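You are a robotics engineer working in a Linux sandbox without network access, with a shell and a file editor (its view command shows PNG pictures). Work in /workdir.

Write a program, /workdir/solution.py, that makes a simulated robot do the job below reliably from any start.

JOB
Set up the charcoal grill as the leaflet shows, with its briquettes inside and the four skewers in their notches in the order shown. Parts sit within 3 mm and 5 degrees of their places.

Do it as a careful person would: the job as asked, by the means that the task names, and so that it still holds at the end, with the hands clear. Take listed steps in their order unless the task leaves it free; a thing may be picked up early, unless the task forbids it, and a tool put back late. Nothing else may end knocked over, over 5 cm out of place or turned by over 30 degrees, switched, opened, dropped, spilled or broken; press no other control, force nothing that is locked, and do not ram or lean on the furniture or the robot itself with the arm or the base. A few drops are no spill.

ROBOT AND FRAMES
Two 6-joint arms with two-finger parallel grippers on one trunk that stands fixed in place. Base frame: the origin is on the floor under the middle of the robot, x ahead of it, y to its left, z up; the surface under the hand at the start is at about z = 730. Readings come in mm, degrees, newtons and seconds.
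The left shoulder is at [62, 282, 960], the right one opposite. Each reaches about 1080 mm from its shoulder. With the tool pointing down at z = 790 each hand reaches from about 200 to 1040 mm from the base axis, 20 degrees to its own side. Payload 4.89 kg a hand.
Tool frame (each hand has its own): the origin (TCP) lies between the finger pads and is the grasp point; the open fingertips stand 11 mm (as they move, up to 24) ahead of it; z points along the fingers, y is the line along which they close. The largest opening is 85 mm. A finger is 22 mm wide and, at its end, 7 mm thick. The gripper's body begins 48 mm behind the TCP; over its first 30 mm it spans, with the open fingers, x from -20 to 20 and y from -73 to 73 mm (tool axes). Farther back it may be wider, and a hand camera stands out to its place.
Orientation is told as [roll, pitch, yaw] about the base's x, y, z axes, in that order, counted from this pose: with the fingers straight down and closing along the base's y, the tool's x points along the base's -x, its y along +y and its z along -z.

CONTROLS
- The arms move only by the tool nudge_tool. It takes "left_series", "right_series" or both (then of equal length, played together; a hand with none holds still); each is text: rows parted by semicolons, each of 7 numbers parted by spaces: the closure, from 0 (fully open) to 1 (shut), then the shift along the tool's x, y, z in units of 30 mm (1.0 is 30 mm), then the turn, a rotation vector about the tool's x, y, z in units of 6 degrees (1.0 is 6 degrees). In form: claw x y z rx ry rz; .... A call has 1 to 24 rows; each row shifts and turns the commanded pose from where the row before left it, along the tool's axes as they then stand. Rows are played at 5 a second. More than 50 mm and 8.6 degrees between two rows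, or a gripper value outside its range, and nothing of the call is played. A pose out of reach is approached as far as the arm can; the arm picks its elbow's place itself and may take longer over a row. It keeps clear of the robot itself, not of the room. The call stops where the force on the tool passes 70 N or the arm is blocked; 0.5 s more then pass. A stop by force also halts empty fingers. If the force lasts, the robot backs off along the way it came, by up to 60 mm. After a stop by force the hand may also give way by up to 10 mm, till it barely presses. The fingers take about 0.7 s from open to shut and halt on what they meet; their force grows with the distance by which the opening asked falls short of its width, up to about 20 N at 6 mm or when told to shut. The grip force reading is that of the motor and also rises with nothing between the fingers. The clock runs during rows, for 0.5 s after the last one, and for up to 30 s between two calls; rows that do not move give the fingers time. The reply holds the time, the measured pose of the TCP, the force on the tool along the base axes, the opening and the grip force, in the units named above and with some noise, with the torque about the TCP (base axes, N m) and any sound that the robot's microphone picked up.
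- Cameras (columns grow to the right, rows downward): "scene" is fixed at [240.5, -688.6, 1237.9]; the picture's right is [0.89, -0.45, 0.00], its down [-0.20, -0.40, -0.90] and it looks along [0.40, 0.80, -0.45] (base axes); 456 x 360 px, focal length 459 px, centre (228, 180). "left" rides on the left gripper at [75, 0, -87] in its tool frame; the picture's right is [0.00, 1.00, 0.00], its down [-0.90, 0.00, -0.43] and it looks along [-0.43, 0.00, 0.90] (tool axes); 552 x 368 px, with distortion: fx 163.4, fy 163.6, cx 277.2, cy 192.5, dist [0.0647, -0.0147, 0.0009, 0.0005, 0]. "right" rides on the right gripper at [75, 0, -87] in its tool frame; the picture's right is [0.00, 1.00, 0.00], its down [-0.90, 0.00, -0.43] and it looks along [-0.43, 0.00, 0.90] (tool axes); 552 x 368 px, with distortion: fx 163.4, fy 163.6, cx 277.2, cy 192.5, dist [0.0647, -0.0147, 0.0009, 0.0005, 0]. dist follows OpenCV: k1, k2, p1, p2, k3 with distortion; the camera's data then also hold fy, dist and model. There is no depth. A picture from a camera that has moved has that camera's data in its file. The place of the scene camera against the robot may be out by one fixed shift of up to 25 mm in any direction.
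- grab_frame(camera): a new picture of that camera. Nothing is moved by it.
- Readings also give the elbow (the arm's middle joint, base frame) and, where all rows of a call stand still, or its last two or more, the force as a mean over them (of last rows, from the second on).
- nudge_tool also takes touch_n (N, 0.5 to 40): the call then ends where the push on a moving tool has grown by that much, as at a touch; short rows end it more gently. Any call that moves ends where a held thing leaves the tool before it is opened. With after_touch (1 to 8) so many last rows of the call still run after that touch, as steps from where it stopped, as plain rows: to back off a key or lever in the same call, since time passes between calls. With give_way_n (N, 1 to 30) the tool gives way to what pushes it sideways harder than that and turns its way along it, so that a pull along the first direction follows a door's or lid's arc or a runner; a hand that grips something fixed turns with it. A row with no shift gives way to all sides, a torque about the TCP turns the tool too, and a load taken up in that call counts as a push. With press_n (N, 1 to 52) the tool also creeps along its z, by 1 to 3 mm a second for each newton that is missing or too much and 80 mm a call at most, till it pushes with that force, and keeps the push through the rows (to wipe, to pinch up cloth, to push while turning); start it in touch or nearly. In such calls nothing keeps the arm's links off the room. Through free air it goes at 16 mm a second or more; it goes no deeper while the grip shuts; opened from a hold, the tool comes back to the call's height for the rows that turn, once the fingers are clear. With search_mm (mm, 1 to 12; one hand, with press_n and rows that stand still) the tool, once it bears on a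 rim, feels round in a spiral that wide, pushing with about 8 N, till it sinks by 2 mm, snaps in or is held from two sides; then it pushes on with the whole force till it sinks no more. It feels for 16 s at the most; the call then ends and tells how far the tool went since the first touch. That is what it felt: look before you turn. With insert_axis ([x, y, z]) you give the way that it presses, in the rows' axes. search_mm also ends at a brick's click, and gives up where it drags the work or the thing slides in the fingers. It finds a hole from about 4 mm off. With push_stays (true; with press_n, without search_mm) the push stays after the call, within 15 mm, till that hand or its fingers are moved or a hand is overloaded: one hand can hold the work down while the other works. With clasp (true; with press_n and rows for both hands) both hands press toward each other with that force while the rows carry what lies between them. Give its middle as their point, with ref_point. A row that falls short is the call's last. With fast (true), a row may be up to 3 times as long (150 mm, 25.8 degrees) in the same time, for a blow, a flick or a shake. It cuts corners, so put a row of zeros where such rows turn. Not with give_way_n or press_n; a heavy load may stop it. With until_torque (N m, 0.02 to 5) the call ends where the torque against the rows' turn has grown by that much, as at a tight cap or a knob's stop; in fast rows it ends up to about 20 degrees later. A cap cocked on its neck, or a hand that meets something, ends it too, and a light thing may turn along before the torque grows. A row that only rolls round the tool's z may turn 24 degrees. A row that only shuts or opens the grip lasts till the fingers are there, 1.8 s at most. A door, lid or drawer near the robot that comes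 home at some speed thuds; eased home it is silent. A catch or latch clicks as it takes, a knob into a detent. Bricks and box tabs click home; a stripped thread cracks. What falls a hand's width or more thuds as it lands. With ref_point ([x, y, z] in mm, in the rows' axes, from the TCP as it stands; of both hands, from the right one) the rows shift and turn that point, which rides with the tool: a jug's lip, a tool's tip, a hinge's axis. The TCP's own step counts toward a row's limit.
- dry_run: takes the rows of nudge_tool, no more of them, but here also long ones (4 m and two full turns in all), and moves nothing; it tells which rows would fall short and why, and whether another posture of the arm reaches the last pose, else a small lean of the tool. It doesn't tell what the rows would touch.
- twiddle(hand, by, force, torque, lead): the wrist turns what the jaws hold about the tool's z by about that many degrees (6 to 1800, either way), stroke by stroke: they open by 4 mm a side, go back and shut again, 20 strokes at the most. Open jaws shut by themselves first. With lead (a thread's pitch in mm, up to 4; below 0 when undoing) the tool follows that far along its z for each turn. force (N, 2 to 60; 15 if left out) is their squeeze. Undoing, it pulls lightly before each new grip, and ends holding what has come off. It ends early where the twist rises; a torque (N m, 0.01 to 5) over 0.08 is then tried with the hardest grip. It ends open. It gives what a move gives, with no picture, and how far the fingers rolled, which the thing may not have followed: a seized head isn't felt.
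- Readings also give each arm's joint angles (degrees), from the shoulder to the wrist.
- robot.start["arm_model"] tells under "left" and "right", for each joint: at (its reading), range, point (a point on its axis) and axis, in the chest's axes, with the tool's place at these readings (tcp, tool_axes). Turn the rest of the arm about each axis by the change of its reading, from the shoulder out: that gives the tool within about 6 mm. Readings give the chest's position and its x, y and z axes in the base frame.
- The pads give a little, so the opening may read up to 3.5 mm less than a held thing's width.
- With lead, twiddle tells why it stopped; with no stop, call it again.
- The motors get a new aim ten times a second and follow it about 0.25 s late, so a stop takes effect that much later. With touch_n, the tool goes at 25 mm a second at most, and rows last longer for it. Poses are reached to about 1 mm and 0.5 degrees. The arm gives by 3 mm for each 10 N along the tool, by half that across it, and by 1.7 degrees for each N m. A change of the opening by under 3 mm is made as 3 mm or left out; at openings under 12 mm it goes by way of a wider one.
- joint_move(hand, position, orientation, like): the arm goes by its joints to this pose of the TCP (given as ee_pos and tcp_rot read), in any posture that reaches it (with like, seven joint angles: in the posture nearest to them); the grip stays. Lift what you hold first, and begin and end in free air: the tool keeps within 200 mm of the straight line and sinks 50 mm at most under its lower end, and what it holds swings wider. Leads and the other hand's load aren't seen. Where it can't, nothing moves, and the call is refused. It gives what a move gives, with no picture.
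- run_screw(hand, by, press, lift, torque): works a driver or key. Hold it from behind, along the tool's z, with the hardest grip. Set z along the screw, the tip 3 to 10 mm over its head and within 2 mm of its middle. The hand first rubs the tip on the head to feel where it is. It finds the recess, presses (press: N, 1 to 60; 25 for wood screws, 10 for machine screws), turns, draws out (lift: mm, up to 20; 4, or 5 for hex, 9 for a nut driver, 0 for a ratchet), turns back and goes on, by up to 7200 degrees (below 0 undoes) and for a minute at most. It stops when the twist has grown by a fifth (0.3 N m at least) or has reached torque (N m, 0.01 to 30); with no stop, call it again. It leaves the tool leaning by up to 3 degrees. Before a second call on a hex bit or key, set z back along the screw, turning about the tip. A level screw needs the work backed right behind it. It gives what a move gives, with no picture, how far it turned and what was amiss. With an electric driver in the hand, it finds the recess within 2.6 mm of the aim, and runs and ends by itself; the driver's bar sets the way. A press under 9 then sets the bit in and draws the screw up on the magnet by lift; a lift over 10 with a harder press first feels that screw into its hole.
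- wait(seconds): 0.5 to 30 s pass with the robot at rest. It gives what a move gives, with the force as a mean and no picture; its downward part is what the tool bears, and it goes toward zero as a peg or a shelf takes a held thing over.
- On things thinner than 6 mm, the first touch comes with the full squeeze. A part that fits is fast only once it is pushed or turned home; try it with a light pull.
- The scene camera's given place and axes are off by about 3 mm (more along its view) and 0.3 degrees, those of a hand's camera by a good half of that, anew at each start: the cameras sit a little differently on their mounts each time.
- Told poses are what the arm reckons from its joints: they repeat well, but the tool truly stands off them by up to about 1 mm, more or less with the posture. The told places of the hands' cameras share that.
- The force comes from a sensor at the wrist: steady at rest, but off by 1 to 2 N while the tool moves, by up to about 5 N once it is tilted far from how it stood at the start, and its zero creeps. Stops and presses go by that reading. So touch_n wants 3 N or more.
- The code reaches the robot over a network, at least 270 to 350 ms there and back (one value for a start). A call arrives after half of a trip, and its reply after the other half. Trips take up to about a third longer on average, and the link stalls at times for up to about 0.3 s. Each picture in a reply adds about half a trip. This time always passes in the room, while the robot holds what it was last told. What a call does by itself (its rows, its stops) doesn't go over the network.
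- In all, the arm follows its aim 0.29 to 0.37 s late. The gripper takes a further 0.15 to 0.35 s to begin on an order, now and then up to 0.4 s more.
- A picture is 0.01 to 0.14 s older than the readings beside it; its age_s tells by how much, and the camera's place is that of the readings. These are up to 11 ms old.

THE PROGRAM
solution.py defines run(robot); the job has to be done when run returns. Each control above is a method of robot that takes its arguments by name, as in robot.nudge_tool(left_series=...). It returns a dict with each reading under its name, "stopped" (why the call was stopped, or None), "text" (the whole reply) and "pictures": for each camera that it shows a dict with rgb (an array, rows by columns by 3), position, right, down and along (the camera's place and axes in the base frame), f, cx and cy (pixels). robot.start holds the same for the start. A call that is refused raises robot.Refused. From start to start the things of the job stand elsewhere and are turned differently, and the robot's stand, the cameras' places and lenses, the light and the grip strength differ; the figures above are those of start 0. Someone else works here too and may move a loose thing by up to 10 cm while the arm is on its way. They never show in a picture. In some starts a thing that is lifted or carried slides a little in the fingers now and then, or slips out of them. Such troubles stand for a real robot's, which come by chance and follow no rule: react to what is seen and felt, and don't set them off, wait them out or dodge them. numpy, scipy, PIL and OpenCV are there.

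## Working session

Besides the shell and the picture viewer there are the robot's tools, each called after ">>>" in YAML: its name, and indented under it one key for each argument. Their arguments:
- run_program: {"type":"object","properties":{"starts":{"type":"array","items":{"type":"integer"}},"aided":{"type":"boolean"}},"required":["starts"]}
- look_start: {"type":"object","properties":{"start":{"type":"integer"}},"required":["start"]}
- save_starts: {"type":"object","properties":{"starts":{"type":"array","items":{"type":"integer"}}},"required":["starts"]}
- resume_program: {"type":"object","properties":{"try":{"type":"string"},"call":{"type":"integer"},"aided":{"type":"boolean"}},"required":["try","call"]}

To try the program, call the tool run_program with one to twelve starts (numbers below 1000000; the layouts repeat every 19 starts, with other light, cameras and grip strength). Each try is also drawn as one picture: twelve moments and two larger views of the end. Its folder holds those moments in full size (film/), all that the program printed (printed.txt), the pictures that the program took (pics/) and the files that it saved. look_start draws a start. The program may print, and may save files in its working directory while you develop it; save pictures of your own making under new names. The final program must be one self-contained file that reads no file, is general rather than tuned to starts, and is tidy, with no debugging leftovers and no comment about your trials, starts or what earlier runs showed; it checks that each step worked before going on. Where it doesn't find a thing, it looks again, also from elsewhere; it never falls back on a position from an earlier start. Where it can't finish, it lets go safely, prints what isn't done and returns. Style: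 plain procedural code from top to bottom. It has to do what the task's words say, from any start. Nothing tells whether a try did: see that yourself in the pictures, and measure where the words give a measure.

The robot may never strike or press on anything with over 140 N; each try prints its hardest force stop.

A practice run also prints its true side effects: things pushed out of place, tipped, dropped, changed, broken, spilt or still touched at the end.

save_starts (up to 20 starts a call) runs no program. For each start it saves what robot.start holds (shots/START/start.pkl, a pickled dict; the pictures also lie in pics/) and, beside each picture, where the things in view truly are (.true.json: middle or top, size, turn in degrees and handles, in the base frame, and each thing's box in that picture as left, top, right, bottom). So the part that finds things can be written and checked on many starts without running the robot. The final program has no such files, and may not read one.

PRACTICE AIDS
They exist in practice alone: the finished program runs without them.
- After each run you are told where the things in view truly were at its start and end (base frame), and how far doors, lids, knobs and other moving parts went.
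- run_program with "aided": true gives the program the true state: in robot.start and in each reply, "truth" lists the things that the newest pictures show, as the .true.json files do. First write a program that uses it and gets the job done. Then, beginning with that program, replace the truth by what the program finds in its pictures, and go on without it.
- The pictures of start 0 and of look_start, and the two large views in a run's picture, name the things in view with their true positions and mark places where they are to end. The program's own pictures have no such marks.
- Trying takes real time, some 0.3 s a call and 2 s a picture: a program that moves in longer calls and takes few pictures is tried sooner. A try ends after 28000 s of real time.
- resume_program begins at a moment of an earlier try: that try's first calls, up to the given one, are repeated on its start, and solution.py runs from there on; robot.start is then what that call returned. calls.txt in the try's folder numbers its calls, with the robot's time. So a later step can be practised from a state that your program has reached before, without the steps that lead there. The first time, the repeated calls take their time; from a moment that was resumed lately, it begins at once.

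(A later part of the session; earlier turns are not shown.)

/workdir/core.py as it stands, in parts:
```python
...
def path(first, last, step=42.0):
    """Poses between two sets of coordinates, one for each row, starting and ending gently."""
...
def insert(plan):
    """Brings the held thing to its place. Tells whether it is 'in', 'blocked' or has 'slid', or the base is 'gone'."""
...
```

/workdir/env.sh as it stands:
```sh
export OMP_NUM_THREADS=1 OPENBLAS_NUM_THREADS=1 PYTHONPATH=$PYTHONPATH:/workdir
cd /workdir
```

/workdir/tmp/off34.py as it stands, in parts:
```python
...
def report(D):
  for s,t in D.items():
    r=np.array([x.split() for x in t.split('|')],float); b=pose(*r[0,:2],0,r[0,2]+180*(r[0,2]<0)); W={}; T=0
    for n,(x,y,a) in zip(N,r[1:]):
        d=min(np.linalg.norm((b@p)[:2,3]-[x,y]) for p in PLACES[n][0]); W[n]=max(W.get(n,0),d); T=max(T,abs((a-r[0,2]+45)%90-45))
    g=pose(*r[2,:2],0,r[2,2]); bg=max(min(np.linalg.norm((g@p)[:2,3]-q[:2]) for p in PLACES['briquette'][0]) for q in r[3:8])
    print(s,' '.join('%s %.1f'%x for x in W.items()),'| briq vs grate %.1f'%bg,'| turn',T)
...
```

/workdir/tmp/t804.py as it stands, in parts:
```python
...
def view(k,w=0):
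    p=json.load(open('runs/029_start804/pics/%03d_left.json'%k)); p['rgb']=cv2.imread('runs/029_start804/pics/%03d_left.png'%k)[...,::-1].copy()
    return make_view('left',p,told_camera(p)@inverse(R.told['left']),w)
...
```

View /workdir/tmp/ends.png

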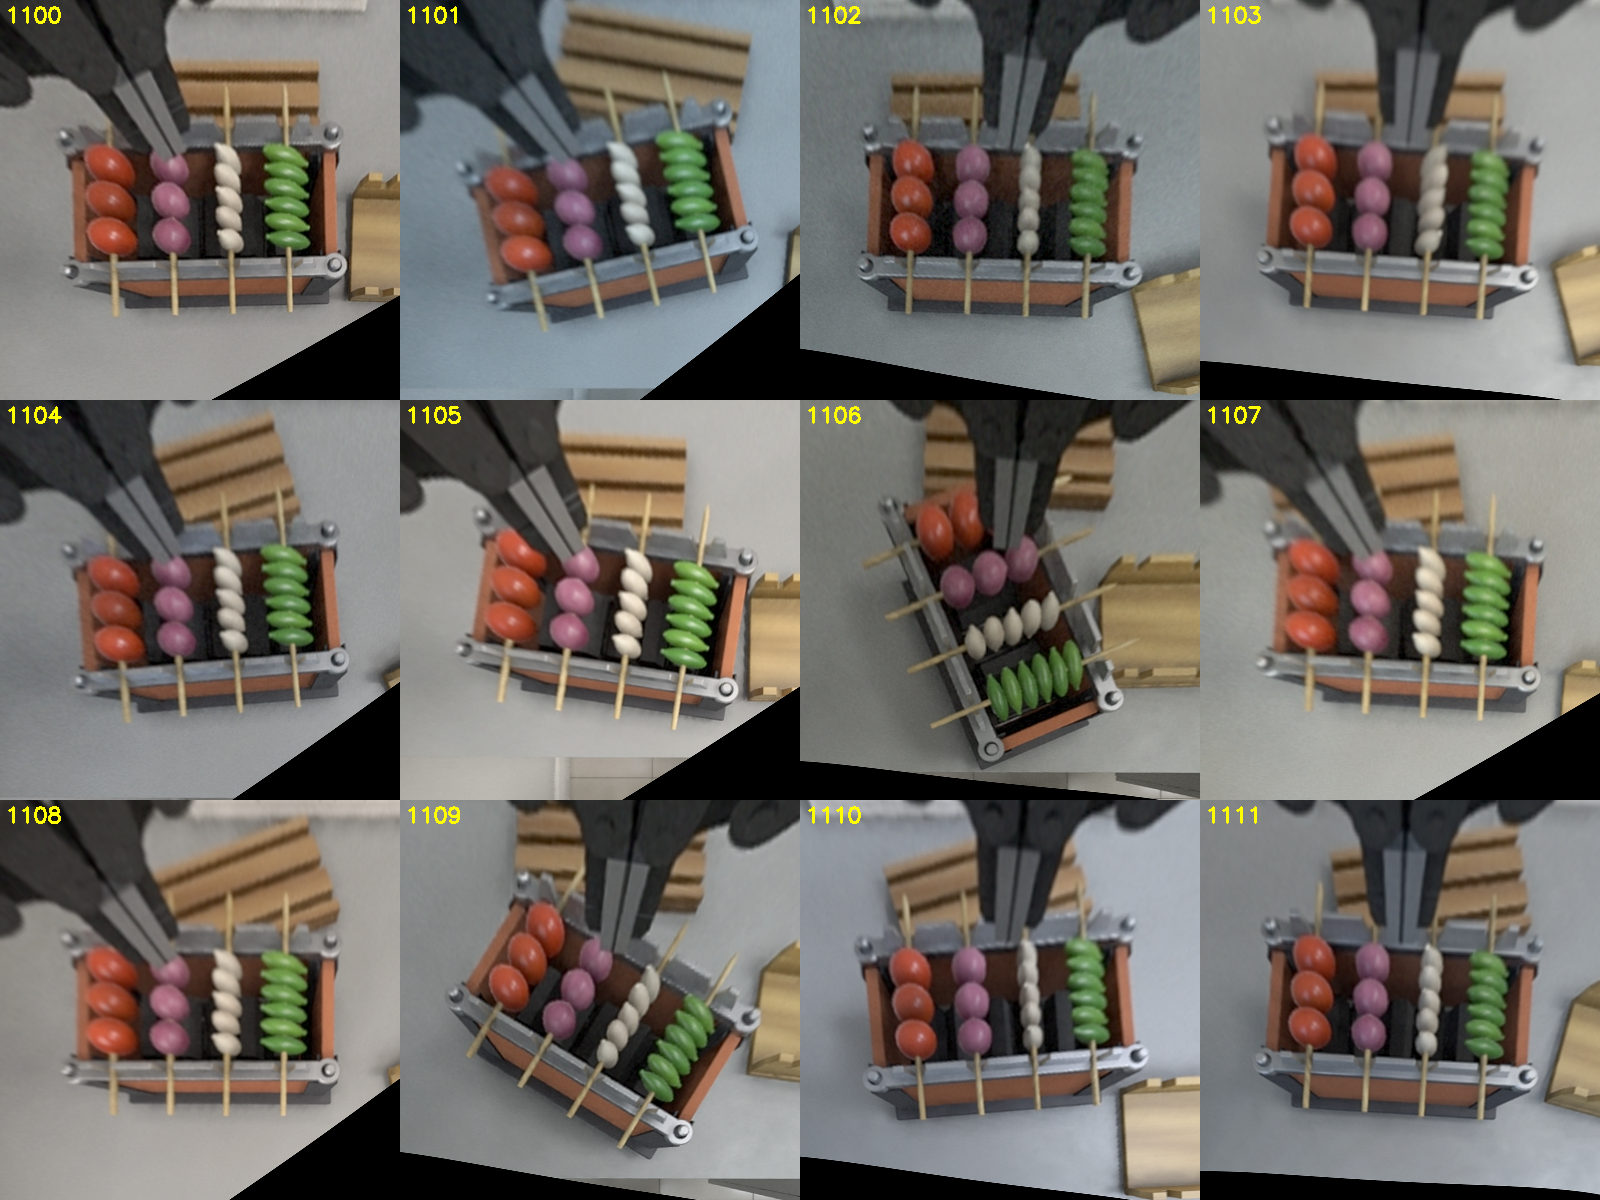

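```bash
cd /workdir && . ./env.sh; cat > tmp/off41.py <<'EOF'
import sys; sys.path.insert(0,'tmp')
from off34 import report
D={
1100:"670 107 -89|669 108 91|670 107 91|668 138 -89|670 108 -89|669 170 -89|670 76 92|671 43 91|720 109 -89|673 7 -179|619 106 -89|666 207 1|719 108 -89|620 105 -88|668 173 -88|669 128 -88",
1101:"655 216 -77|655 216 -77|655 215 -77|640 276 103|647 246 103|662 186 -77|655 215 -77|669 154 103|704 226 -77|632 313 -167|606 204 -77|677 118 -167|606 205 -77|703 226 -77|640 280 -77|650 238 -77",
1102:"573 102 -92|574 102 88|573 102 88|571 40 88|575 134 88|573 102 88|572 71 88|576 165 -92|623 100 -92|571 2 178|523 104 -92|577 202 -2|623 101 -92|524 104 -92|575 168 -92|574 124 -92",
1103:"524 126 -94|524 126 -94|524 126 -93|523 126 -94|525 158 87|519 62 86|528 188 86|522 95 86|473 128 -94|529 227 -4|574 123 -94|517 26 -4|474 130 -94|574 123 -94|528 192 -94|525 148 -94",
1104:"563 195 -85|563 195 -85|564 195 -85|559 257 95|566 164 95|561 226 95|569 133 -85|563 195 95|514 191 -85|555 295 5|613 200 -85|572 95 5|513 191 -85|613 199 95|558 261 -85|563 217 -85",
1105:"659 151 82|660 151 81|660 151 -98|655 120 82|650 89 81|669 213 -98|664 182 -99|659 150 -98|709 143 -98|645 52 171|611 158 -98|673 250 -9|709 143 -99|610 158 -99|669 216 -98|663 172 -99",
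1106:"519 124 23|518 123 23|520 125 -157|548 137 -157|577 149 23|490 112 24|463 100 -157|520 124 -156|539 78 -157|611 164 -67|500 170 -157|426 85 -67|539 78 -157|500 170 -157|579 150 -157|540 132 -157",
1107:"625 128 -93|626 127 87|625 128 -93|630 191 -93|624 97 -93|625 129 87|627 160 87|622 66 -94|676 126 -93|620 28 177|576 131 -93|631 228 -3|575 131 86|675 125 86|629 193 -93|627 150 -93",
1108:"683 177 -90|683 176 -90|683 177 -90|683 115 90|683 239 -91|683 208 -90|682 147 -90|683 176 -90|733 176 -90|683 277 0|633 178 -91|682 77 0|733 176 -91|633 178 90|683 243 -90|683 199 -90",
1109:"573 115 -121|573 116 59|573 115 -122|606 169 58|574 116 -121|541 62 -121|556 87 -121|590 142 59|617 89 -121|624 201 -31|530 142 -121|520 29 -31|616 90 -121|530 141 -121|607 172 -121|584 133 -121",
1110:"516 102 -85|517 101 -85|516 102 -85|522 40 -86|514 133 95|516 101 -85|510 164 -85|519 70 95|466 98 -85|507 201 5|566 106 -85|525 2 5|466 98 -85|566 106 95|510 168 -85|514 124 -85",
1111:"514 174 -94|515 173 86|514 174 -94|517 206 -94|514 174 -94|519 237 -94|510 113 86|513 143 -94|564 171 -94|520 274 -4|464 177 -94|507 74 -4|465 178 -94|565 171 86|519 240 -94|516 196 -93"}
report(D)
EOF
python tmp/off41.py; cat dev/events.py; cat dev/ends.py
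```

```text
1100 pan 1.4 grate 0.0 briquette 1.5 long wall 1.1 short wall 2.3 rail 1.1 tomato 0.8 shallot 1.2 | briq vs grate 1.5 | turn 1.0
1101 pan 0.0 grate 1.0 briquette 1.4 long wall 1.3 short wall 0.7 rail 1.4 tomato 0.3 shallot 0.6 | briq vs grate 1.5 | turn 0
1102 pan 1.0 grate 0.0 briquette 1.2 long wall 0.3 short wall 1.5 rail 1.0 tomato 0.3 shallot 0.2 | briq vs grate 1.2 | turn 0
1103 pan 0.0 grate 0.0 briquette 1.7 long wall 1.9 short wall 2.3 rail 0.5 tomato 0.6 shallot 0.5 | briq vs grate 2.3 | turn 1.0
1104 pan 0.0 grate 1.0 briquette 1.5 long wall 0.9 short wall 0.8 rail 0.4 tomato 0.8 shallot 1.9 | briq vs grate 1.0 | turn 0
1105 pan 1.0 grate 1.0 briquette 1.3 long wall 1.5 short wall 0.1 rail 1.1 tomato 0.9 shallot 1.2 | briq vs grate 1.4 | turn 1.0
1106 pan 1.4 grate 1.4 briquette 1.7 long wall 0.5 short wall 0.9 rail 0.5 tomato 0.8 shallot 1.0 | briq vs grate 1.4 | turn 1.0
1107 pan 1.4 grate 0.0 briquette 1.8 long wall 1.2 short wall 0.8 rail 0.4 tomato 1.1 shallot 0.8 | briq vs grate 1.8 | turn 1.0
1108 pan 1.0 grate 0.0 briquette 1.6 long wall 1.0 short wall 1.0 rail 1.0 tomato 0.0 shallot 0.0 | briq vs grate 1.6 | turn 1.0
1109 pan 1.0 grate 0.0 briquette 1.5 long wall 1.3 short wall 1.5 rail 0.8 tomato 0.4 shallot 0.9 | briq vs grate 1.5 | turn 1.0
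1110 pan 1.4 grate 0.0 briquette 1.0 long wall 0.4 short wall 0.8 rail 0.4 tomato 0.4 shallot 0.1 | briq vs grate 1.0 | turn 1.0
1111 pan 1.4 grate 0.0 briquette 1.5 long wall 0.5 short wall 1.0 rail 1.2 tomato 0.4 shallot 0.5 | briq vs grate 1.5 | turn 1.0
"""For tries without a log: the look-rounds (four leaning pictures in a row), each with the picture before it."""
import sys,glob,json,cv2,numpy as np
sys.path.insert(0,'/workdir')
from core import told_camera,inverse,CAMERA_MOUNT,tilt_of,yaw_of
rows=[]
for d in sys.argv[1:]:
    fs=sorted(glob.glob('/workdir/runs/%s/pics/*.json'%d),key=lambda f:int(f.split('/')[-1].split('_')[0]))[3:]
    K=[int(f.split('/')[-1].split('_')[0]) for f in fs]; H=[told_camera(json.load(open(f)))@inverse(CAMERA_MOUNT) for f in fs]
    i=14; ev=[]
    while i<len(fs)-4:
        if all(abs(tilt_of(h)-15)<2.5 for h in H[i:i+4]) and all(abs((yaw_of(H[j+1])-yaw_of(H[j]))%360-90)<8 for j in range(i,i+3)): ev.append(i); i+=4
        else: i+=1
    print(d,[(K[i],K[i]-K[i-1],np.mean([h[:2,3] for h in H[i:i+4]],0).round().tolist()) for i in ev])
    for i in ev:
        t=[cv2.resize(np.uint8(255*(cv2.imread(fs[j][:-4]+'png')[:270,76:476]/255.)**0.7),(320,216)) for j in (i-1,i+1)]
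        cv2.putText(t[0],'%s:%d'%(d[-3:],K[i-1]),(4,18),0,0.6,(0,255,255),2); cv2.putText(t[1],'%d'%K[i+1],(4,18),0,0.6,(0,255,255),2); rows.append(np.hstack(t+[np.full((216,8,3),255,np.uint8)]))
rows+=[np.zeros_like(rows[0])]*(-len(rows)%3)
cv2.imwrite('/workdir/tmp/m.png',np.vstack([np.hstack(rows[i:i+3]) for i in range(0,len(rows),3)]))
"""Rectified top view of the finished grill from the last pictures of each try of a batch."""
import sys,glob,json,cv2,numpy as np
sys.path.insert(0,'/workdir')
from core import project,told_camera,inverse,carried
tiles=[]
for d in sorted(glob.glob('/workdir/runs/%s_*'%sys.argv[1])):
    fs=sorted(glob.glob(d+'/pics/*.json'),key=lambda f:int(f.split('/')[-1].split('_')[0]))[-4:]
    P=[json.load(open(f)) for f in fs]; C=[told_camera(p) for p in P]
    c=np.mean([x[:2,3] for x in C],0); i=int(np.argmin([x[0,3] for x in C]))
    u,v=np.mgrid[150:-150:-0.75,150:-150:-0.75]; pts=np.dstack([c[0]+u,c[1]+v,np.full_like(u,830)])
    px=project(P[i],carried(inverse(C[i]),pts)).astype(np.float32)
    im=cv2.remap(cv2.imread(fs[i][:-4]+'png'),px[...,0],px[...,1],cv2.INTER_CUBIC); im=np.uint8(255*(im/255.)**0.75)
    cv2.putText(im,d.split('start')[-1],(5,22),0,0.7,(0,255,255),2); tiles.append(im)
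tiles+=[np.zeros_like(tiles[0])]*(-len(tiles)%4)
cv2.imwrite('/workdir/tmp/ends.png',np.vstack([np.hstack(tiles[i:i+4]) for i in range(0,len(tiles),4)]))
```

```bash
cd /workdir && . ./env.sh; python dev/events.py $(ls runs | grep '^041_'); cat tmp/pics.py; cat src/b_parts.py
```

```text
041_start1100 []
041_start1101 []
041_start1102 [(324, 10, [764.0, 109.0])]
041_start1103 [(355, 13, [675.0, 110.0])]
041_start1104 [(240, 10, [696.0, 282.0]), (274, 9, [697.0, 281.0])]
041_start1105 []
041_start1106 [(457, 9, [500.0, 116.0])]
041_start1107 [(148, 3, [622.0, 65.0])]
041_start1108 [(230, 12, [693.0, 477.0]), (389, 9, [869.0, 194.0])]
041_start1109 [(213, 9, [691.0, 352.0]), (227, 6, [809.0, 359.0])]
041_start1110 [(272, 10, [687.0, 39.0]), (306, 10, [687.0, 38.0]), (340, 10, [688.0, 37.0]), (532, 13, [427.0, -271.0])]
041_start1111 [(105, 5, [706.0, 313.0]), (456, 9, [513.0, 152.0])]
"""Views from the saved pictures of a try without a log."""
import sys,glob,json,cv2,numpy as np
sys.path.insert(0,'/workdir')
from core import *
import core
np.set_printoptions(precision=1,suppress=True,linewidth=200)
def load(d,k,h):
    f='/workdir/runs/%s/pics/%03d_%s'%(d,k,h); p=json.load(open(f+'.json')); p['rgb']=cv2.imread(f+'.png')[...,::-1].copy(); return p
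class Pics:
    def __init__(s,d,told):
        s.d=d; s.told=told; state.update(mount={h:CAMERA_MOUNT for h in SIDE},white={})
        for h,k in (('left',2),('right',4)):
            V=[s.view(0,h,85),s.view(k,h,85)]
            m,_=calibrate_camera(V); state['mount'][h]=m; state['white'][h]=np.mean([v['table'][1:] for v in V],0)
    def view(s,k,h,w):
        p=load(s.d,k,h); v=make_view(h,p,told_camera(p)@inverse(s.told[h]),w); v['rgb']=p['rgb']; return v

# ---------------------------------------------------------------- the things on the table

def kind(solids, colour, spread, alike=((0, 0),), lying=((0, 0),), turns=(0, 180), rolls=(0,)):
    """A model. Its colour is (brightness, red over green, green over blue), as logarithms against the table's.

    alike: the (pitch, roll) that leave its looks unchanged; lying: those in which it can lie, the best first;
    turns: the yaws in which it may sit in its place; rolls: those that don't matter, though they change its looks.
    """
    corners = np.vstack([each['corners'] for each in solids])
    middle = (corners.min(0) + corners.max(0)) / 2
    attitudes = [pose(0, 0, 0, 0, *angles) @ pose(*-middle) for angles in lying]
    flips = [pose(*middle, 0, *angles) @ pose(*-middle) for angles in alike]
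    return {'solids': solids, 'corners': corners, 'hull': solid(corners), 'middle': middle, 'colour': np.array(colour),
            'spread': np.array(spread), 'holes': [each for each in solids if each['shade'] < 0],
            'turns': [pose(yaw=turn) for turn in turns], 'rolls': [pose(roll=roll) for roll in rolls],
            'flips': flips, 'symmetries': flips + [pose(*middle, 180) @ pose(*-middle) @ flip for flip in flips],
            'rests': [raised(each, TABLE - carried(each, corners)[:, 2].min()) for each in attitudes]}


def base_solids():
    def cheek(x0, x1, y0, y1, top):
        return solid(slab(x0, x1, y0, y1, 20) + slab(x0, x1, y0, y1, 87.5) + slab(*top, 90.3))

    post = [box(92.8, 108.66, 42.64, 58.53, 20, 90.3),
            solid(ring(100.1, 50, 4, 90.3) + ring(100.1, 50, 4, 102.1) + ring(100.1, 50, 2.83, 103.2)),
            cheek(85.2, 92.8, 55.67, 58.53, (85.2, 92.8, 57.15, 58.53)),
            cheek(85.2, 92.8, 41.65, 44.5, (85.2, 92.8, 41.65, 43.03)),
            cheek(105.8, 108.66, 35.2, 42.64, (107.28, 108.66, 35.2, 42.64)),
            cheek(91.64, 94.5, 35.2, 42.64, (91.64, 93.02, 35.2, 42.64))]
    return ([box(-118, 118, -68, 68, 14, 20)] + mirrored(post, x=True, y=True)
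            + mirrored([box(-70, 70, 39.3, 41.3, 20, 24.6)], y=True)
            + mirrored([box(81.5, 83.5, -28, 28, 20, 24.6)], x=True)
            + mirrored([solid(ring(100, 51, 10, 0, 8) + ring(100, 51, 10, 14, 8))], x=True, y=True))


def pan_solids():
    rim = [(-1.1, 16.9), (-0.6, 17.9), (0.6, 17.9), (1.1, 16.9), (0, 15.8)]
    return ([solid(slab(-75.5, 75.5, -33.5, 33.5, 1.9) + slab(-75, 75, -33, 33, 0), 1)]
            + mirrored([solid([[x, 37 + y, z] for x in (-75, 75) for y, z in rim], 1)], y=True)
            + mirrored([solid([[79 + x, y, z] for y in (-33, 33) for x, z in rim], 1)], x=True))


def grate_solids():
    return (mirrored([box(-79.3, 79.3, 30.7, 37.1, 6.5, 14.9)], y=True)
            + [box(x - 1.35, x + 1.35, -30.7, 30.7, 6.5, 19.9) for x in np.arange(-2.5, 3) * 31.3]
            + [box(-78, 78, y - 1.75, y + 1.75, 6.5, 10.2) for y in (-18, 0, 18)]
            + mirrored([box(67.5, 72.5, 28, 33, 0, 6.5)], x=True, y=True))


def briquette_solids():
    return [solid([[x, y, 11.7 + z] for x, z, _ in ring(0, 0, 13.5, 0, 6) for y in (-28, 28)])]


def rail_solids():
    teeth = [(x - 18.9, x + 18.9, x - 14.1, x + 14.1) for x in (-44, 0, 44)]
    teeth += [(69.2, 85.8, 74, 81.1), (-85.8, -69.2, -81.1, -74)]
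    return ([box(-93.1, 93.1, -6.9, 6.9, 0, 5.8)]
            + mirrored([solid(ring(100, 0, 9.8, 0, 16) + ring(100, 0, 9.8, 5.8, 16))], x=True)
            + mirrored([solid(ring(100, 0, 5, 5.7) + ring(100, 0, 5, 5.85), -1)], x=True)
            + [solid(slab(a, b, -1.9, 1.9, 5.8) + slab(c, d, -1.9, 1.9, 18)) for a, b, c, d in teeth])


def skewer_solids(pieces, pitch, along, across, high, roll=0):
    """A stick along x, its point towards +x, with its food as it hangs. The frame lies on the stick's axis."""
    stick = solid([[x, y, z] for y, z, _ in ring(0, 0, 2, 0, 10) for x in (-85, 78)] + [[85, 0, 0]])
    ball = np.array([[np.sin(a), y, z] for a in np.radians(np.arange(-78, 79, 26))
                     for y, z, _ in ring(0, 0, np.cos(a), 0, 14)])
    piece = carried(pose(roll=roll), ball * [along, across, high])
    return [stick] + [solid(piece + [(i - (pieces - 1) / 2) * pitch, 0, 0]) for i in range(pieces)]


def rack_solids():
    ribs = [box(-110, 110, 6, 34, 8, 17.5), box(-110, 110, 46, 58, 8, 17.5)]
    return [box(-110, 110, -58, 58, 0, 8)] + mirrored(ribs, y=True)


def tray_solids():
    teeth = [(x - 31, x + 31, x - 21, x + 21) for x in (-62, 0, 62)] + [(93, 111, 103, 111), (-111, -93, -111, -103)]
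    comb = [solid(slab(a, b, 56, 64, 25) + slab(c, d, 56, 64, 37)) for a, b, c, d in teeth]
    return [box(-111, 111, -64, 64, 0, 6)] + mirrored([box(-111, 111, 56, 64, 6, 25), *comb], y=True)


DARK, METAL = ((-1.05, 0.01, -0.02), (0.6, 0.1, 0.1)), ((0, 0, -0.02), (9, 0.08, 0.08))
CLAY, PAPER = ((-0.7, 0.52, 0.32), (0.9, 0.1, 0.13)), ((0.35, 0.02, 0.05), (0.3, 0.08, 0.08))
WALL = {'alike': [(0, 0), (0, 180)], 'lying': [(0, 0), (90, 0), (0, 90)]}
SKEWER = {'alike': [(0, roll) for roll in range(0, 360, 2)], 'turns': (0,)}
OBLONG = dict(SKEWER, rolls=range(0, 180, 30))
KINDS = {
    'base': kind(base_solids(), *DARK),
    'pan': kind(pan_solids(), *METAL, lying=[(0, 0), (0, 180)]),
    'grate': kind(grate_solids(), *DARK, lying=[(0, 0), (0, 180)]),
    'briquette': kind(briquette_solids(), (-1.2, 0.01, 0), (0.55, 0.1, 0.1),
                      alike=[(pitch, 0) for pitch in range(0, 360, 60)], lying=[(0, 0), (0, 90)]),
    'short wall': kind([box(-41.5, 41.5, -5, 5, 0, 70)], *CLAY, **WALL),
    'long wall': kind([box(-91.5, 91.5, -5, 5, 0, 70)], *CLAY, **WALL),
    'rail': kind(rail_solids(), *METAL, lying=[(0, 0), (0, 123), (0, 90)]),
    'tomato': kind(skewer_solids(3, 25.7, 12.9, 14.6, 14.6), (-0.5, 0.95, 0.47), (0.7, 0.28, 0.3), **SKEWER),
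    'shallot': kind(skewer_solids(3, 26, 12.8, 12.6, 12.4), (-0.3, 0.5, -0.18), (0.7, 0.15, 0.18), **SKEWER),
    'garlic': kind(skewer_solids(5, 15, 7.2, 12.5, 7.2, 55), (0.2, 0.1, 0.14), (0.55, 0.06, 0.09), **OBLONG),
    'pepper': kind(skewer_solids(6, 12.4, 5.8, 16.8, 5.8, 23), (-0.5, -0.35, 0.8), (0.7, 0.2, 0.3), **OBLONG),
    'rack': kind(rack_solids(), (-0.8, 0.28, 0.3), (0.8, 0.1, 0.14)),
    'tray': kind(tray_solids(), (-0.4, 0.2, 0.4), (0.7, 0.07, 0.16)),
    'leaflet foot': kind([solid(slab(0, 20, -210, 210, 1) + slab(20, 21, -210, 210, 35))], *PAPER),
    'leaflet': kind([solid(slab(0, 200, -210, 210, 0) + slab(147, 155, -210, 210, 267))], *PAPER),
}
WALL_SLOTS = [('short wall', pose(-60, -40, 8)), ('short wall', pose(60, -40, 8)),
              ('long wall', pose(0, 0, 8)), ('long wall', pose(0, 40, 8))]
KINDS['full rack'] = kind(rack_solids() + [placed(slot, KINDS[name]['solids'])[0] for name, slot in WALL_SLOTS],
                          (-0.7, 0.42, 0.31), (0.9, 0.18, 0.13))
SKEWERS = ('tomato', 'shallot', 'garlic', 'pepper')
HOLDER = {'short wall': 'rack', 'long wall': 'rack', **{name: 'tray' for name in SKEWERS}}
HEIGHT_IN = {'rack': 8.0, 'tray': 28.0, None: 0.0}
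COUNTS = {'leaflet foot': 1, 'base': 1, **{name: 1 for name in SKEWERS}, 'tray': 1, 'full rack': 1,
          'grate': 1, 'briquette': 5, 'pan': 1, 'rail': 2}
```

```bash
cd /workdir && . ./env.sh; cat src/i_act.py
```

```text
# ---------------------------------------------------------------- taking and placing

HARD_TO_SEE = ('briquette', 'short wall', 'long wall')
NUDGES = [(0, 0), (0, 0)] + [(x * size, y * size) for size in (1.3, 2.6) for x, y in ((1, 0), (-1, 0), (0, 1), (0, -1))]


def withdraw(hand, load=()):
    start = state['aim'][hand]
    move(hand, drawn_back(start, 28), 9, still=0)
    above = travel_pose(state['aim'][hand], width(hand), load)
    if above[2, 3] > state['aim'][hand][2, 3]:
        move(hand, above, 25)


def close_on(plan):
    """Shuts the fingers on the thing; True if they hold it. They follow food that turns between them, step by step."""
    hand = plan['hand']
    set_opening(hand, plan['squeeze'])
    while plan['squeeze'] > 8 and width(hand) < plan['squeeze'] + 2.2:
        plan.update(across=width(hand), squeeze=plan['squeeze'] - 3.2)
        set_opening(hand, plan['squeeze'])
    return holding(plan)


def pick_up(plan):
    """Takes the thing and lifts it. False if it wasn't where the plan had it, or didn't come."""
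    hand, thing, planned = plan['hand'], plan['thing'], plan['thing']['pose']
    take_turn(hand)
    state['opening'][hand] = plan['opening']
    travel(hand, travel_pose(drawn_back(planned @ plan['take'], 30), plan['opening']))
    above = max(top_of(thing) + 22 - (planned @ plan['flip'] @ plan['pinch'])[2, 3], 25)
    for stage in range(2):
        if not sight(thing, look(hand)):
            take_stock(thing)
            return False
        if difference(planned, thing['pose']) > 6:
            return False
        hold = thing['pose'] @ plan['take']
        move(hand, drawn_back(hold, above), 25, still=2 - stage)
    descent = [drawn_back(hold, height) for height in np.linspace(above, 0, int(above / 4) + 2)[1:]]
    if play(hand, descent, touch_n=6) or not close_on(plan):
        thing['failed grips'].append(plan['take'])
        set_opening(hand, plan['opening'])
        withdraw(hand)
        take_stock(thing)
        return False
    plan['held'] = plan['taken'] = inverse(plan['hold'])
    plan['origin'], state['held'] = thing['pose'] @ plan['flip'], plan
    withdraw(hand, plan['load'])
    return True


def sight_in_hand(plan, view):
    """Measures how the thing sits in the fingers. False if it has slid and shows too little to tell just where to."""
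    thing, own, down = plan['thing'], [dict(view, camera=view['mount'])], -view['where'][2, :3]
    name = thing['name']
    swing, margin = (0.5, 0.2) if name in HARD_TO_SEE else (4, 0.15)
    slack = (5 if name in SKEWERS else 1, 0.3, 4, 0.3, swing, 0.3)
    near, near_edges = fit(name, plan['taken'], own, (0.5, 0.2, 0.4, 0.2, 0.3, 0.2), pivot=plan['pinch'])
    sunk = [pose(*depth * down) @ plan['taken'] for depth in (0, 7, 15, 23)]
    far, far_edges = max((fit(name, guess, own, slack, pivot=plan['pinch']) for guess in sunk), key=lambda got: got[1])
    slid = far_edges > max(near_edges + margin, 0.5)
    plan['held'] = far if slid and name not in HARD_TO_SEE else near
    thing['pose'] = view['where'] @ plan['held']
    return not slid or difference(plan['held'], far) < 4.5 or thing['tries'] > 5


def way_in(name):
    """The legs by which a part goes in: steps (x, y, z, pitch, roll) against its place, and whether a touch ends them.

    A wall dips one end between its guides first, and the pan one corner; that is slid home before the part is levelled.
    """
    entry = PLACES[name][1]
    if name == 'pan':
        return [([(-2.5, -2.5, 14, 1.5, -3), (-2.5, -2.5, 5.6, 1.5, -3)], True), ([(1.4, 1.4, 5.6, 1.5, -3)], False),
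                ([(1.2, 1.2, 2.2, 0, 0), (0.4, 0.4, 1.8, 0, 0)], False), ([(0.4, 0.4, -3, 0, 0)], True)]
    steps = [(0, 0, entry + 5, 0, 0), (0, 0, max(entry - 6, 3.5), 0, 0)]
    if 'wall' in name:
        dip = np.degrees(4 / KINDS[name]['corners'][:, 0].max())
        steps = [(-2.2, 0, entry + 9, dip, 0), (-2.2, 0, entry - 0.5, dip, 0), (0.8, 0, entry - 0.5, dip, 0),
                 (0.8, 0, entry - 5, 0, 0), (0, 0, entry - 12, 0, 0)]
    return [(steps + [(0, 0, 3, 0, 0), (0, 0, -3, 0, 0)], True)]


def let_go(plan):
    hand = plan['hand']
    settle(plan['thing'], read_pose(hand) @ plan['held'], anew=True)
    state['held'] = None
    set_opening(hand, plan['release'])
    withdraw(hand)


def set_down(plan, where):
    """Lowers the held thing until it stands at a pose outside the grill, and lets go."""
    hand, goal = plan['hand'], where @ inverse(plan['held'])
    travel(hand, travel_pose(goal, plan['across'], plan['load']), plan['load'])
    move(hand, raised(goal, -4), 5, still=0, touch_n=6)
    let_go(plan)
    settle(plan['thing'], where, anew=True)
    plan['thing']['fallen'] = tilt_of(where) > 5 or where is plan['origin'] and plan['thing']['fallen']
    if tilt_of(where) > 5 or 'wall' in plan['thing']['name']:
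        take_stock(plan['thing'])


def put_aside(plan):
    """Puts the held thing back, or on the bare table if it had fallen."""
    aside = plan['thing']['fallen'] and plan_relay(plan['thing'], [plan], way_stations(plan['thing']['name']))
    set_down(plan, aside['target'] if aside else plan['origin'])


def insert(plan):
    """Brings the held thing to its place. Tells whether it is 'in', 'blocked' or has 'slid', or the base is 'gone'."""
    hand, thing, base = plan['hand'], plan['thing'], the('base')
    legs, (_, entry, near_enough) = way_in(thing['name']), PLACES[thing['name']]
    first = legs[0][0][0]

    def goal(x, y, z, pitch, roll):
        nudge = pose(*NUDGES[thing['misses'] % len(NUDGES)])
        return base['pose'] @ plan['place'] @ nudge @ pose(x, y, z, 0, pitch, roll) @ inverse(plan['held'])

    travel(hand, travel_pose(goal(*first), plan['across'], plan['load']), plan['load'])
    for _ in range(2):
        seen = False
        for stage in range(2):
            view = look(hand)
            if not sight_in_hand(plan, view):
                return 'slid'
            seen = sight_base([view]) or seen
            if stage and not seen:
                return 'gone'
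            start = goal(*first)
            move(hand, raised(start, max(state['aim'][hand][2, 3] - start[2, 3], 0)), still=1)
            if state['aim'][hand][2, 3] > start[2, 3] + 6 and move(hand, start, 6.5, touch_n=6):
                return 'blocked'
        last = np.array(first)
        for steps, gently in legs:
            frames = []
            for step in np.array(steps):
                pace = 4.5 if step[2] >= 3 and last[2] < entry - 5.5 else 1.5
                rows = np.linspace(last, step, int(np.linalg.norm(step - last) / pace) + 2)[1:]
                frames += [goal(*row) for row in rows]
                last = step
            if play(hand, frames, still=0, **{'touch_n': 5 + 2 * min(thing['misses'], 3)} if gently else {}):
                break
        if read_pose(hand)[2, 3] - goal(0, 0, 0, 0, 0)[2, 3] < near_enough:
            let_go(plan)
            return 'in'
        thing['misses'] += 1
        move(hand, raised(state['aim'][hand], start[2, 3] + 4 - state['aim'][hand][2, 3]), 8)
    return 'blocked'


def confirm(plan):
    """Notes the thing as fitted if it shows in its place, and takes stock if not. A wall is seen from both sides."""
    hand, thing, above = plan['hand'], plan['thing'], state['aim'][plan['hand']]
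    views = [look_from(hand, travel_pose(above @ pose(y=side), width(hand))) for side in (-60, 60)
             if 'wall' in thing['name']] or [look(hand)]
    sight_base(views, (3, 3, 0.7, 0.3, 0.3, 2))
    seat = the('base')['pose'] @ plan['place']
    frame, edges, _ = judge(thing['name'], seat, views, others_than(thing), (4, 4, 2, 2, 2, 4))
    if edges > 0.55 and difference(seat, frame) < 4.8 and not on_guide(thing['name'], seat, frame):
        thing.update(place=plan['place'], pose=seat)
    else:
        take_stock(thing)


def drag(plan):
    hand, thing = plan['hand'], plan['thing']
    take_turn(hand)
    set_opening(hand, 0)
    travel(hand, travel_pose(plan['touch'], 0))
    if move(hand, raised(plan['touch'], -12), 5, still=0, touch_n=5):
        move(hand, plan['pull'] @ state['aim'][hand], 7, press_n=9)
        state['aim'][hand], thing['pose'] = read_pose(hand), plan['pull'] @ thing['pose']
    withdraw(hand)
    take_stock(thing)


def carry_out(plan):
    """Takes a part and fits it, or puts it down again. If the grate is blocked, the pan is seated anew."""
    hand, thing = plan['hand'], plan['thing']
    if not pick_up(plan):
        return
    steady = sight_in_hand(plan, look(hand))
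    if plan['place'] is None:
        set_down(plan, plan['target'])
        return
    outcome = insert(plan) if steady else 'slid'
    if outcome == 'in':
        confirm(plan)
        return
    put_aside(plan)
    if outcome == 'blocked' and thing['name'] == 'grate' and the('pan')['tries'] < 6:
        the('pan')['place'] = None
        take_stock(the('pan'))
        the('pan')['place'], thing['misses'] = None, 0
    elif outcome == 'gone' or outcome == 'blocked' and thing['misses'] != 2:
        take_stock(the('base'))


STEPS = ['pan', 'grate', 'briquette', 'short wall', 'long wall', 'rail', *SKEWERS]


def steps_left():
    return [name for name in STEPS if free_places(name)]


def assemble():
    while steps_left():
        plan = next_move(steps_left()[0])
        thing = plan['thing']
        thing['tries'] += 1
        if thing['tries'] > 14:
            raise Trouble('the %s would not go in' % thing['name'])
        try:
            (drag if 'pull' in plan else carry_out)(plan)
        except Slipped:
            let_go(plan)
            thing['failed grips'].append(plan['take'])
            thing.update(fallen=True, pose=raised(thing['pose'], TABLE - thing['pose'][2, 3]))
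            take_stock(thing)
        if not steps_left():
            take_stock(the('base'))


def give_up(reason):
    """Lowers what is still held until it rests, lets go, and tells what isn't done."""
    plan = state['held']
    if plan:
        state['held'], frame = None, read_pose(plan['hand'])
        move(plan['hand'], raised(frame, TABLE - 4 - carried(frame, plan['load'])[:, 2].min()), 5, still=0, touch_n=6)
        let_go(plan)
    print('Stopped: %s. Not in place: %s.' % (reason, ', '.join(steps_left())))


def run(robot):
    state.update(robot=robot, reply=robot.start, things=[], white={}, parked=None, held=None,
                 opening={hand: FULL_OPENING for hand in SIDE}, mount={hand: CAMERA_MOUNT for hand in SIDE})
    state['aim'] = {hand: read_pose(hand) for hand in SIDE}
    state['told mount'] = {hand: inverse(read_pose(hand)) @ told_camera(robot.start['pictures'][hand]) for hand in SIDE}
    try:
        measure_table()
        find_everything()
        base = the('base')
        if base['pose'][1, 0] < 0:
            base['pose'] = base['pose'] @ pose(yaw=180)
        assemble()
        take_turn(state['parked'])
    except (Trouble, robot.Refused) as reason:
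        give_up(reason)
```

View /workdir/tmp/m.png

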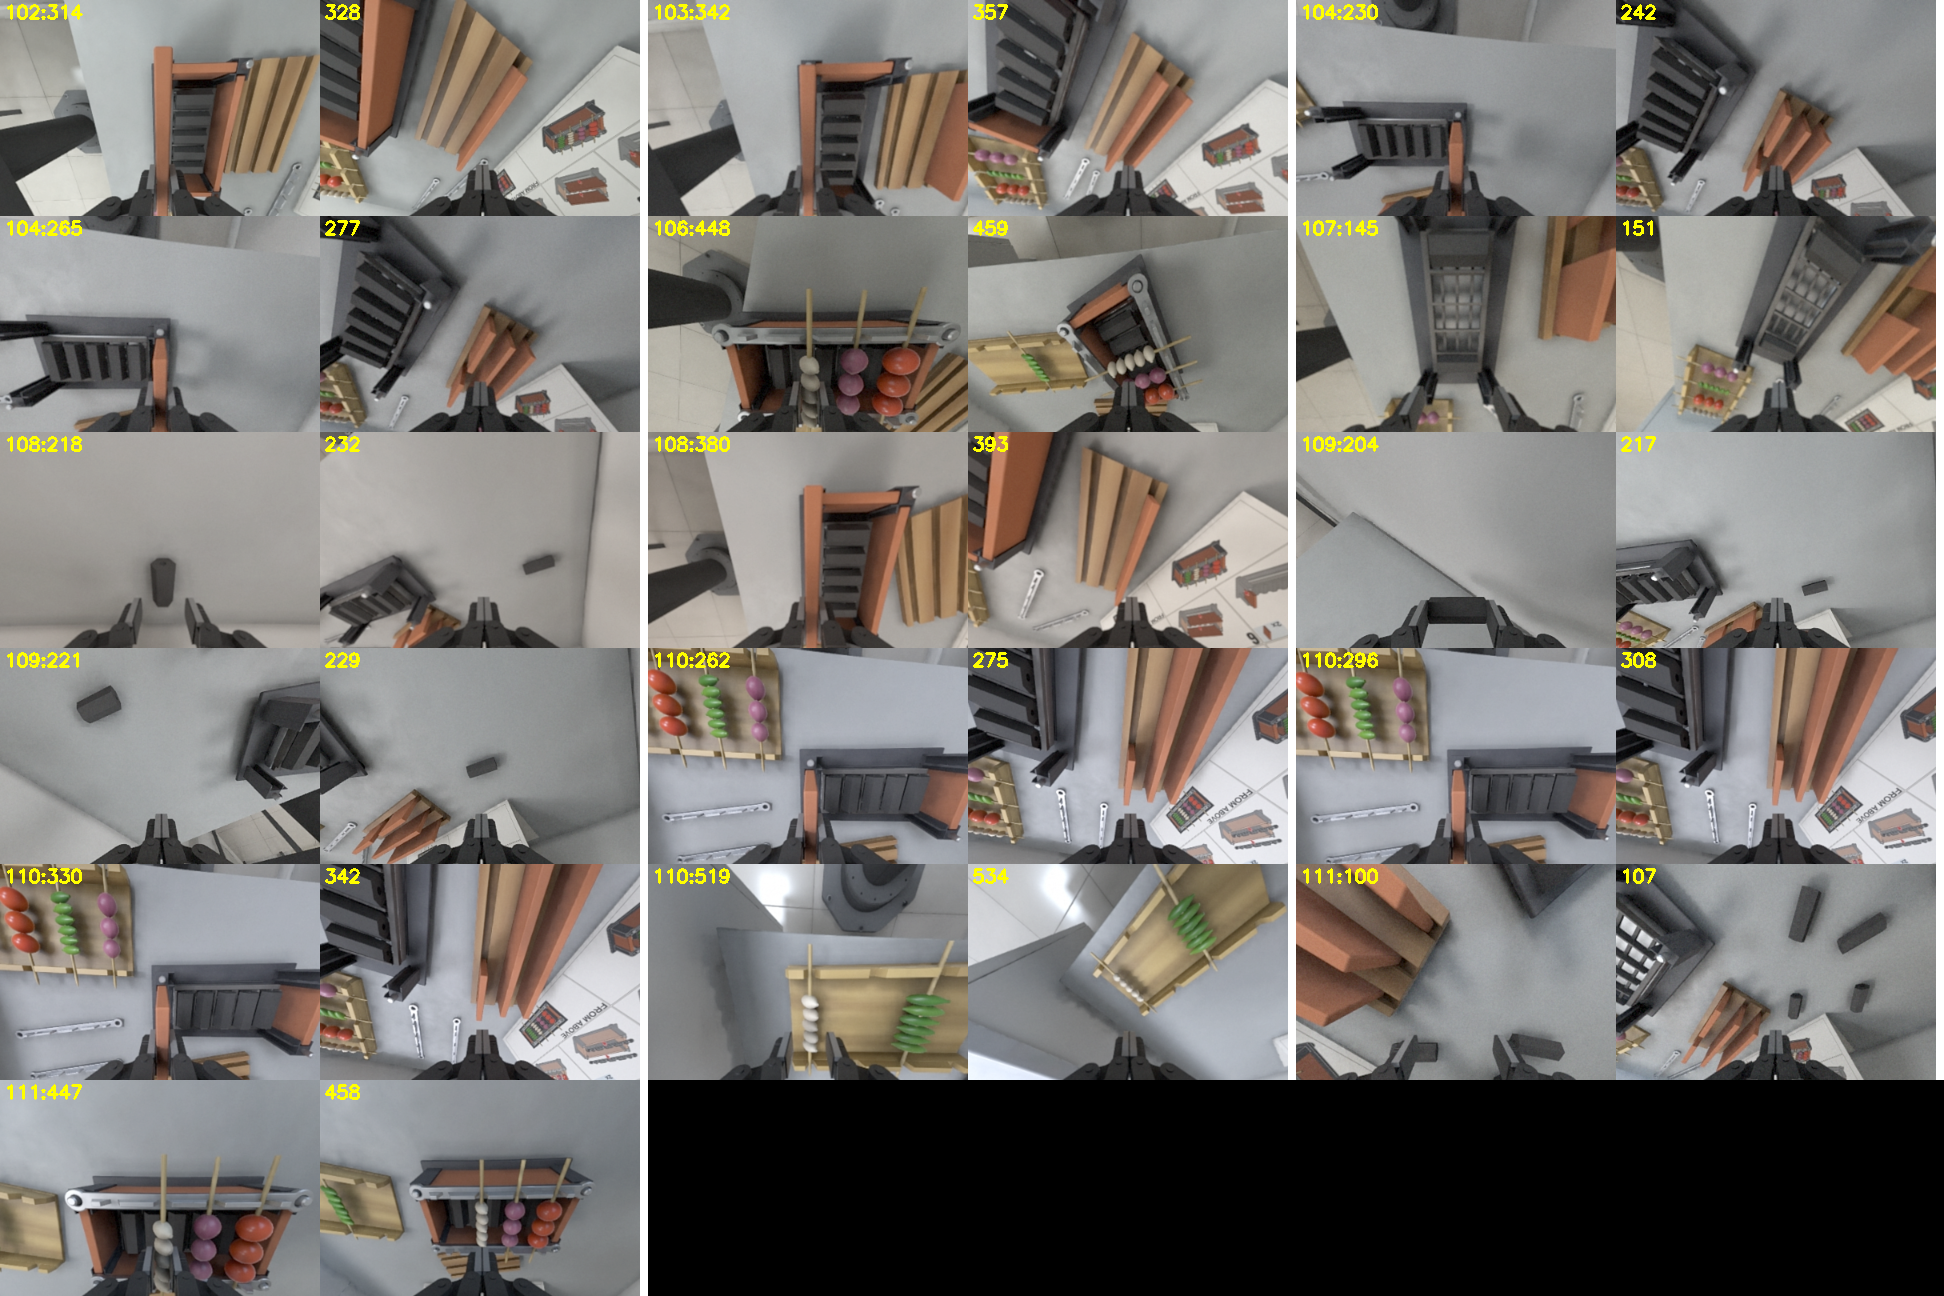

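```bash
cd /workdir && . ./env.sh; cat tmp/calls.py; echo; python tmp/calls.py 041_start1110 245 275; echo; python tmp/calls.py 041_start1106 443 459; echo; python tmp/calls.py 041_start1111 443 458; ls runs/041_start1110/pics | head -300 | tr '\n' ' ' | sed 's/_left.json//g; s/_right.json//g' | head -c 3000
```

```text
import pickle,sys
d=pickle.load(open('runs/%s/log.pkl'%sys.argv[1],'rb'))
for k in range(int(sys.argv[2]),int(sys.argv[3])+1):
    m,kw,r=d['log'][k-1]
    if m=='grab_frame': print(k,'look'); continue
    key=[x for x in kw if 'series' in x][0]; h=key.split('_')[0]; rows=kw[key].split(';')
    print(k,len(rows),'ask %.1f'%(85*(1-float(rows[0].split()[0]))),r[h+'_ee_pos'],'w',r[h+'_grip_width'],'F',r[h+'_grasp_force'],r[h+'_force'],(r['stopped'] or '')[:150])



000 000_left.png 000 000_right.png 000_scene.json 000_scene.png 002 002_left.png 004 004_right.png 008 008_right.png 011 011_right.png 013 013_right.png 016 016_right.png 018 018_right.png 021 021_right.png 025 025_left.png 027 027_left.png 030 030_left.png 032 032_left.png 035 035_left.png 037 037_left.png 040 040_left.png 042 042_left.png 050 050_left.png 052 052_left.png 056 056_left.png 068 068_left.png 071 071_left.png 073 073_left.png 080 080_left.png 083 083_left.png 086 086_left.png 094 094_left.png 098 098_left.png 100 100_left.png 107 107_left.png 109 109_left.png 113 113_left.png 120 120_left.png 122 122_left.png 125 125_left.png 131 131_left.png 134 134_left.png 137 137_left.png 144 144_left.png 148 148_left.png 150 150_left.png 157 157_left.png 159 159_left.png 162 162_left.png 169 169_left.png 172 172_left.png 174 174_left.png 180 180_left.png 184 184_left.png 187 187_left.png 194 194_left.png 197 197_left.png 199 199_left.png 206 206_left.png 208 208_left.png 211 211_left.png 218 218_left.png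 221 221_left.png 224 224_left.png 230 230_left.png 232 232_left.png 235 235_left.png 244 244_left.png 246 246_left.png 249 249_left.png 251 251_left.png 257 257_left.png 259 259_left.png 262 262_left.png 272 272_left.png 275 275_left.png 277 277_left.png 279 279_left.png 283 283_left.png 285 285_left.png 291 291_left.png 293 293_left.png 296 296_left.png 306 306_left.png 308 308_left.png 311 311_left.png 313 313_left.png 316 316_left.png 318 318_left.png 325 325_left.png 327 327_left.png 330 330_left.png 340 340_left.png 342 342_left.png 344 344_left.png 346 346_left.png 350 350_left.png 352 352_left.png 358 358_left.png 360 360_left.png 363 363_left.png 372 372_left.png 374 374_left.png 376 376_left.png 378 378_left.png 384 384_left.png 386 386_left.png 389 389_left.png 398 398_left.png 400 400_left.png 402 402_left.png 404 404_left.png 410 410_left.png 412 412_left.png 416 416_left.png 424 424_left.png 426 426_left.png 428 428_left.png 430 430_left.png 437 437_left.png 439 439_left.png 442 442_left.png 448 448_left.png 450 450_left.png 452 452_left.png 458 458_left.png 460 460_left.png 464 464_left.png 470 470_left.png 473 473_right.png 475 475_right.png 481 481_right.png 483 483_right.png 486 486_right.png 493 493_right.png 495 495_right.png 497 497_right.png 503 503_right.png 505 505_right.png 508 508_right.png 514 514_right.png 516 516_right.png 519 519_right.png 532 532_right.png 534 534_right.png 536 536_right.png 538 538_right.png 542 542_right.png 544 544_right.png 553 553_right.png 555 555_right.png 558 558_right.png 564 564_right.png Traceback (most recent call last):
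  File "/workdir/tmp/calls.py", line 2, in <module>
    d=pickle.load(open('runs/%s/log.pkl'%sys.argv[1],'rb'))
                  ~~~~^^^^^^^^^^^^^^^^^^^^^^^^^^^^^^^^^^^^
FileNotFoundError: [Errno 2] No such file or directory: 'runs/041_start1110/log.pkl'
Traceback (most recent call last):
  File "/workdir/tmp/calls.py", line 2, in <module>
    d=pickle.load(open('runs/%s/log.pkl'%sys.argv[1],'rb'))
                  ~~~~^^^^^^^^^^^^^^^^^^^^^^^^^^^^^^^^^^^^
FileNotFoundError: [Errno 2] No such file or directory: 'runs/041_start1106/log.pkl'
Traceback (most recent call last):
  File "/workdir/tmp/calls.py", line 2, in <module>
    d=pickle.load(open('runs/%s/log.pkl'%sys.argv[1],'rb'))
                  ~~~~^^^^^^^^^^^^^^^^^^^^^^^^^^^^^^^^^^^^
FileNotFoundError: [Errno 2] No such file or directory: 'runs/041_start1111/log.pkl'
```

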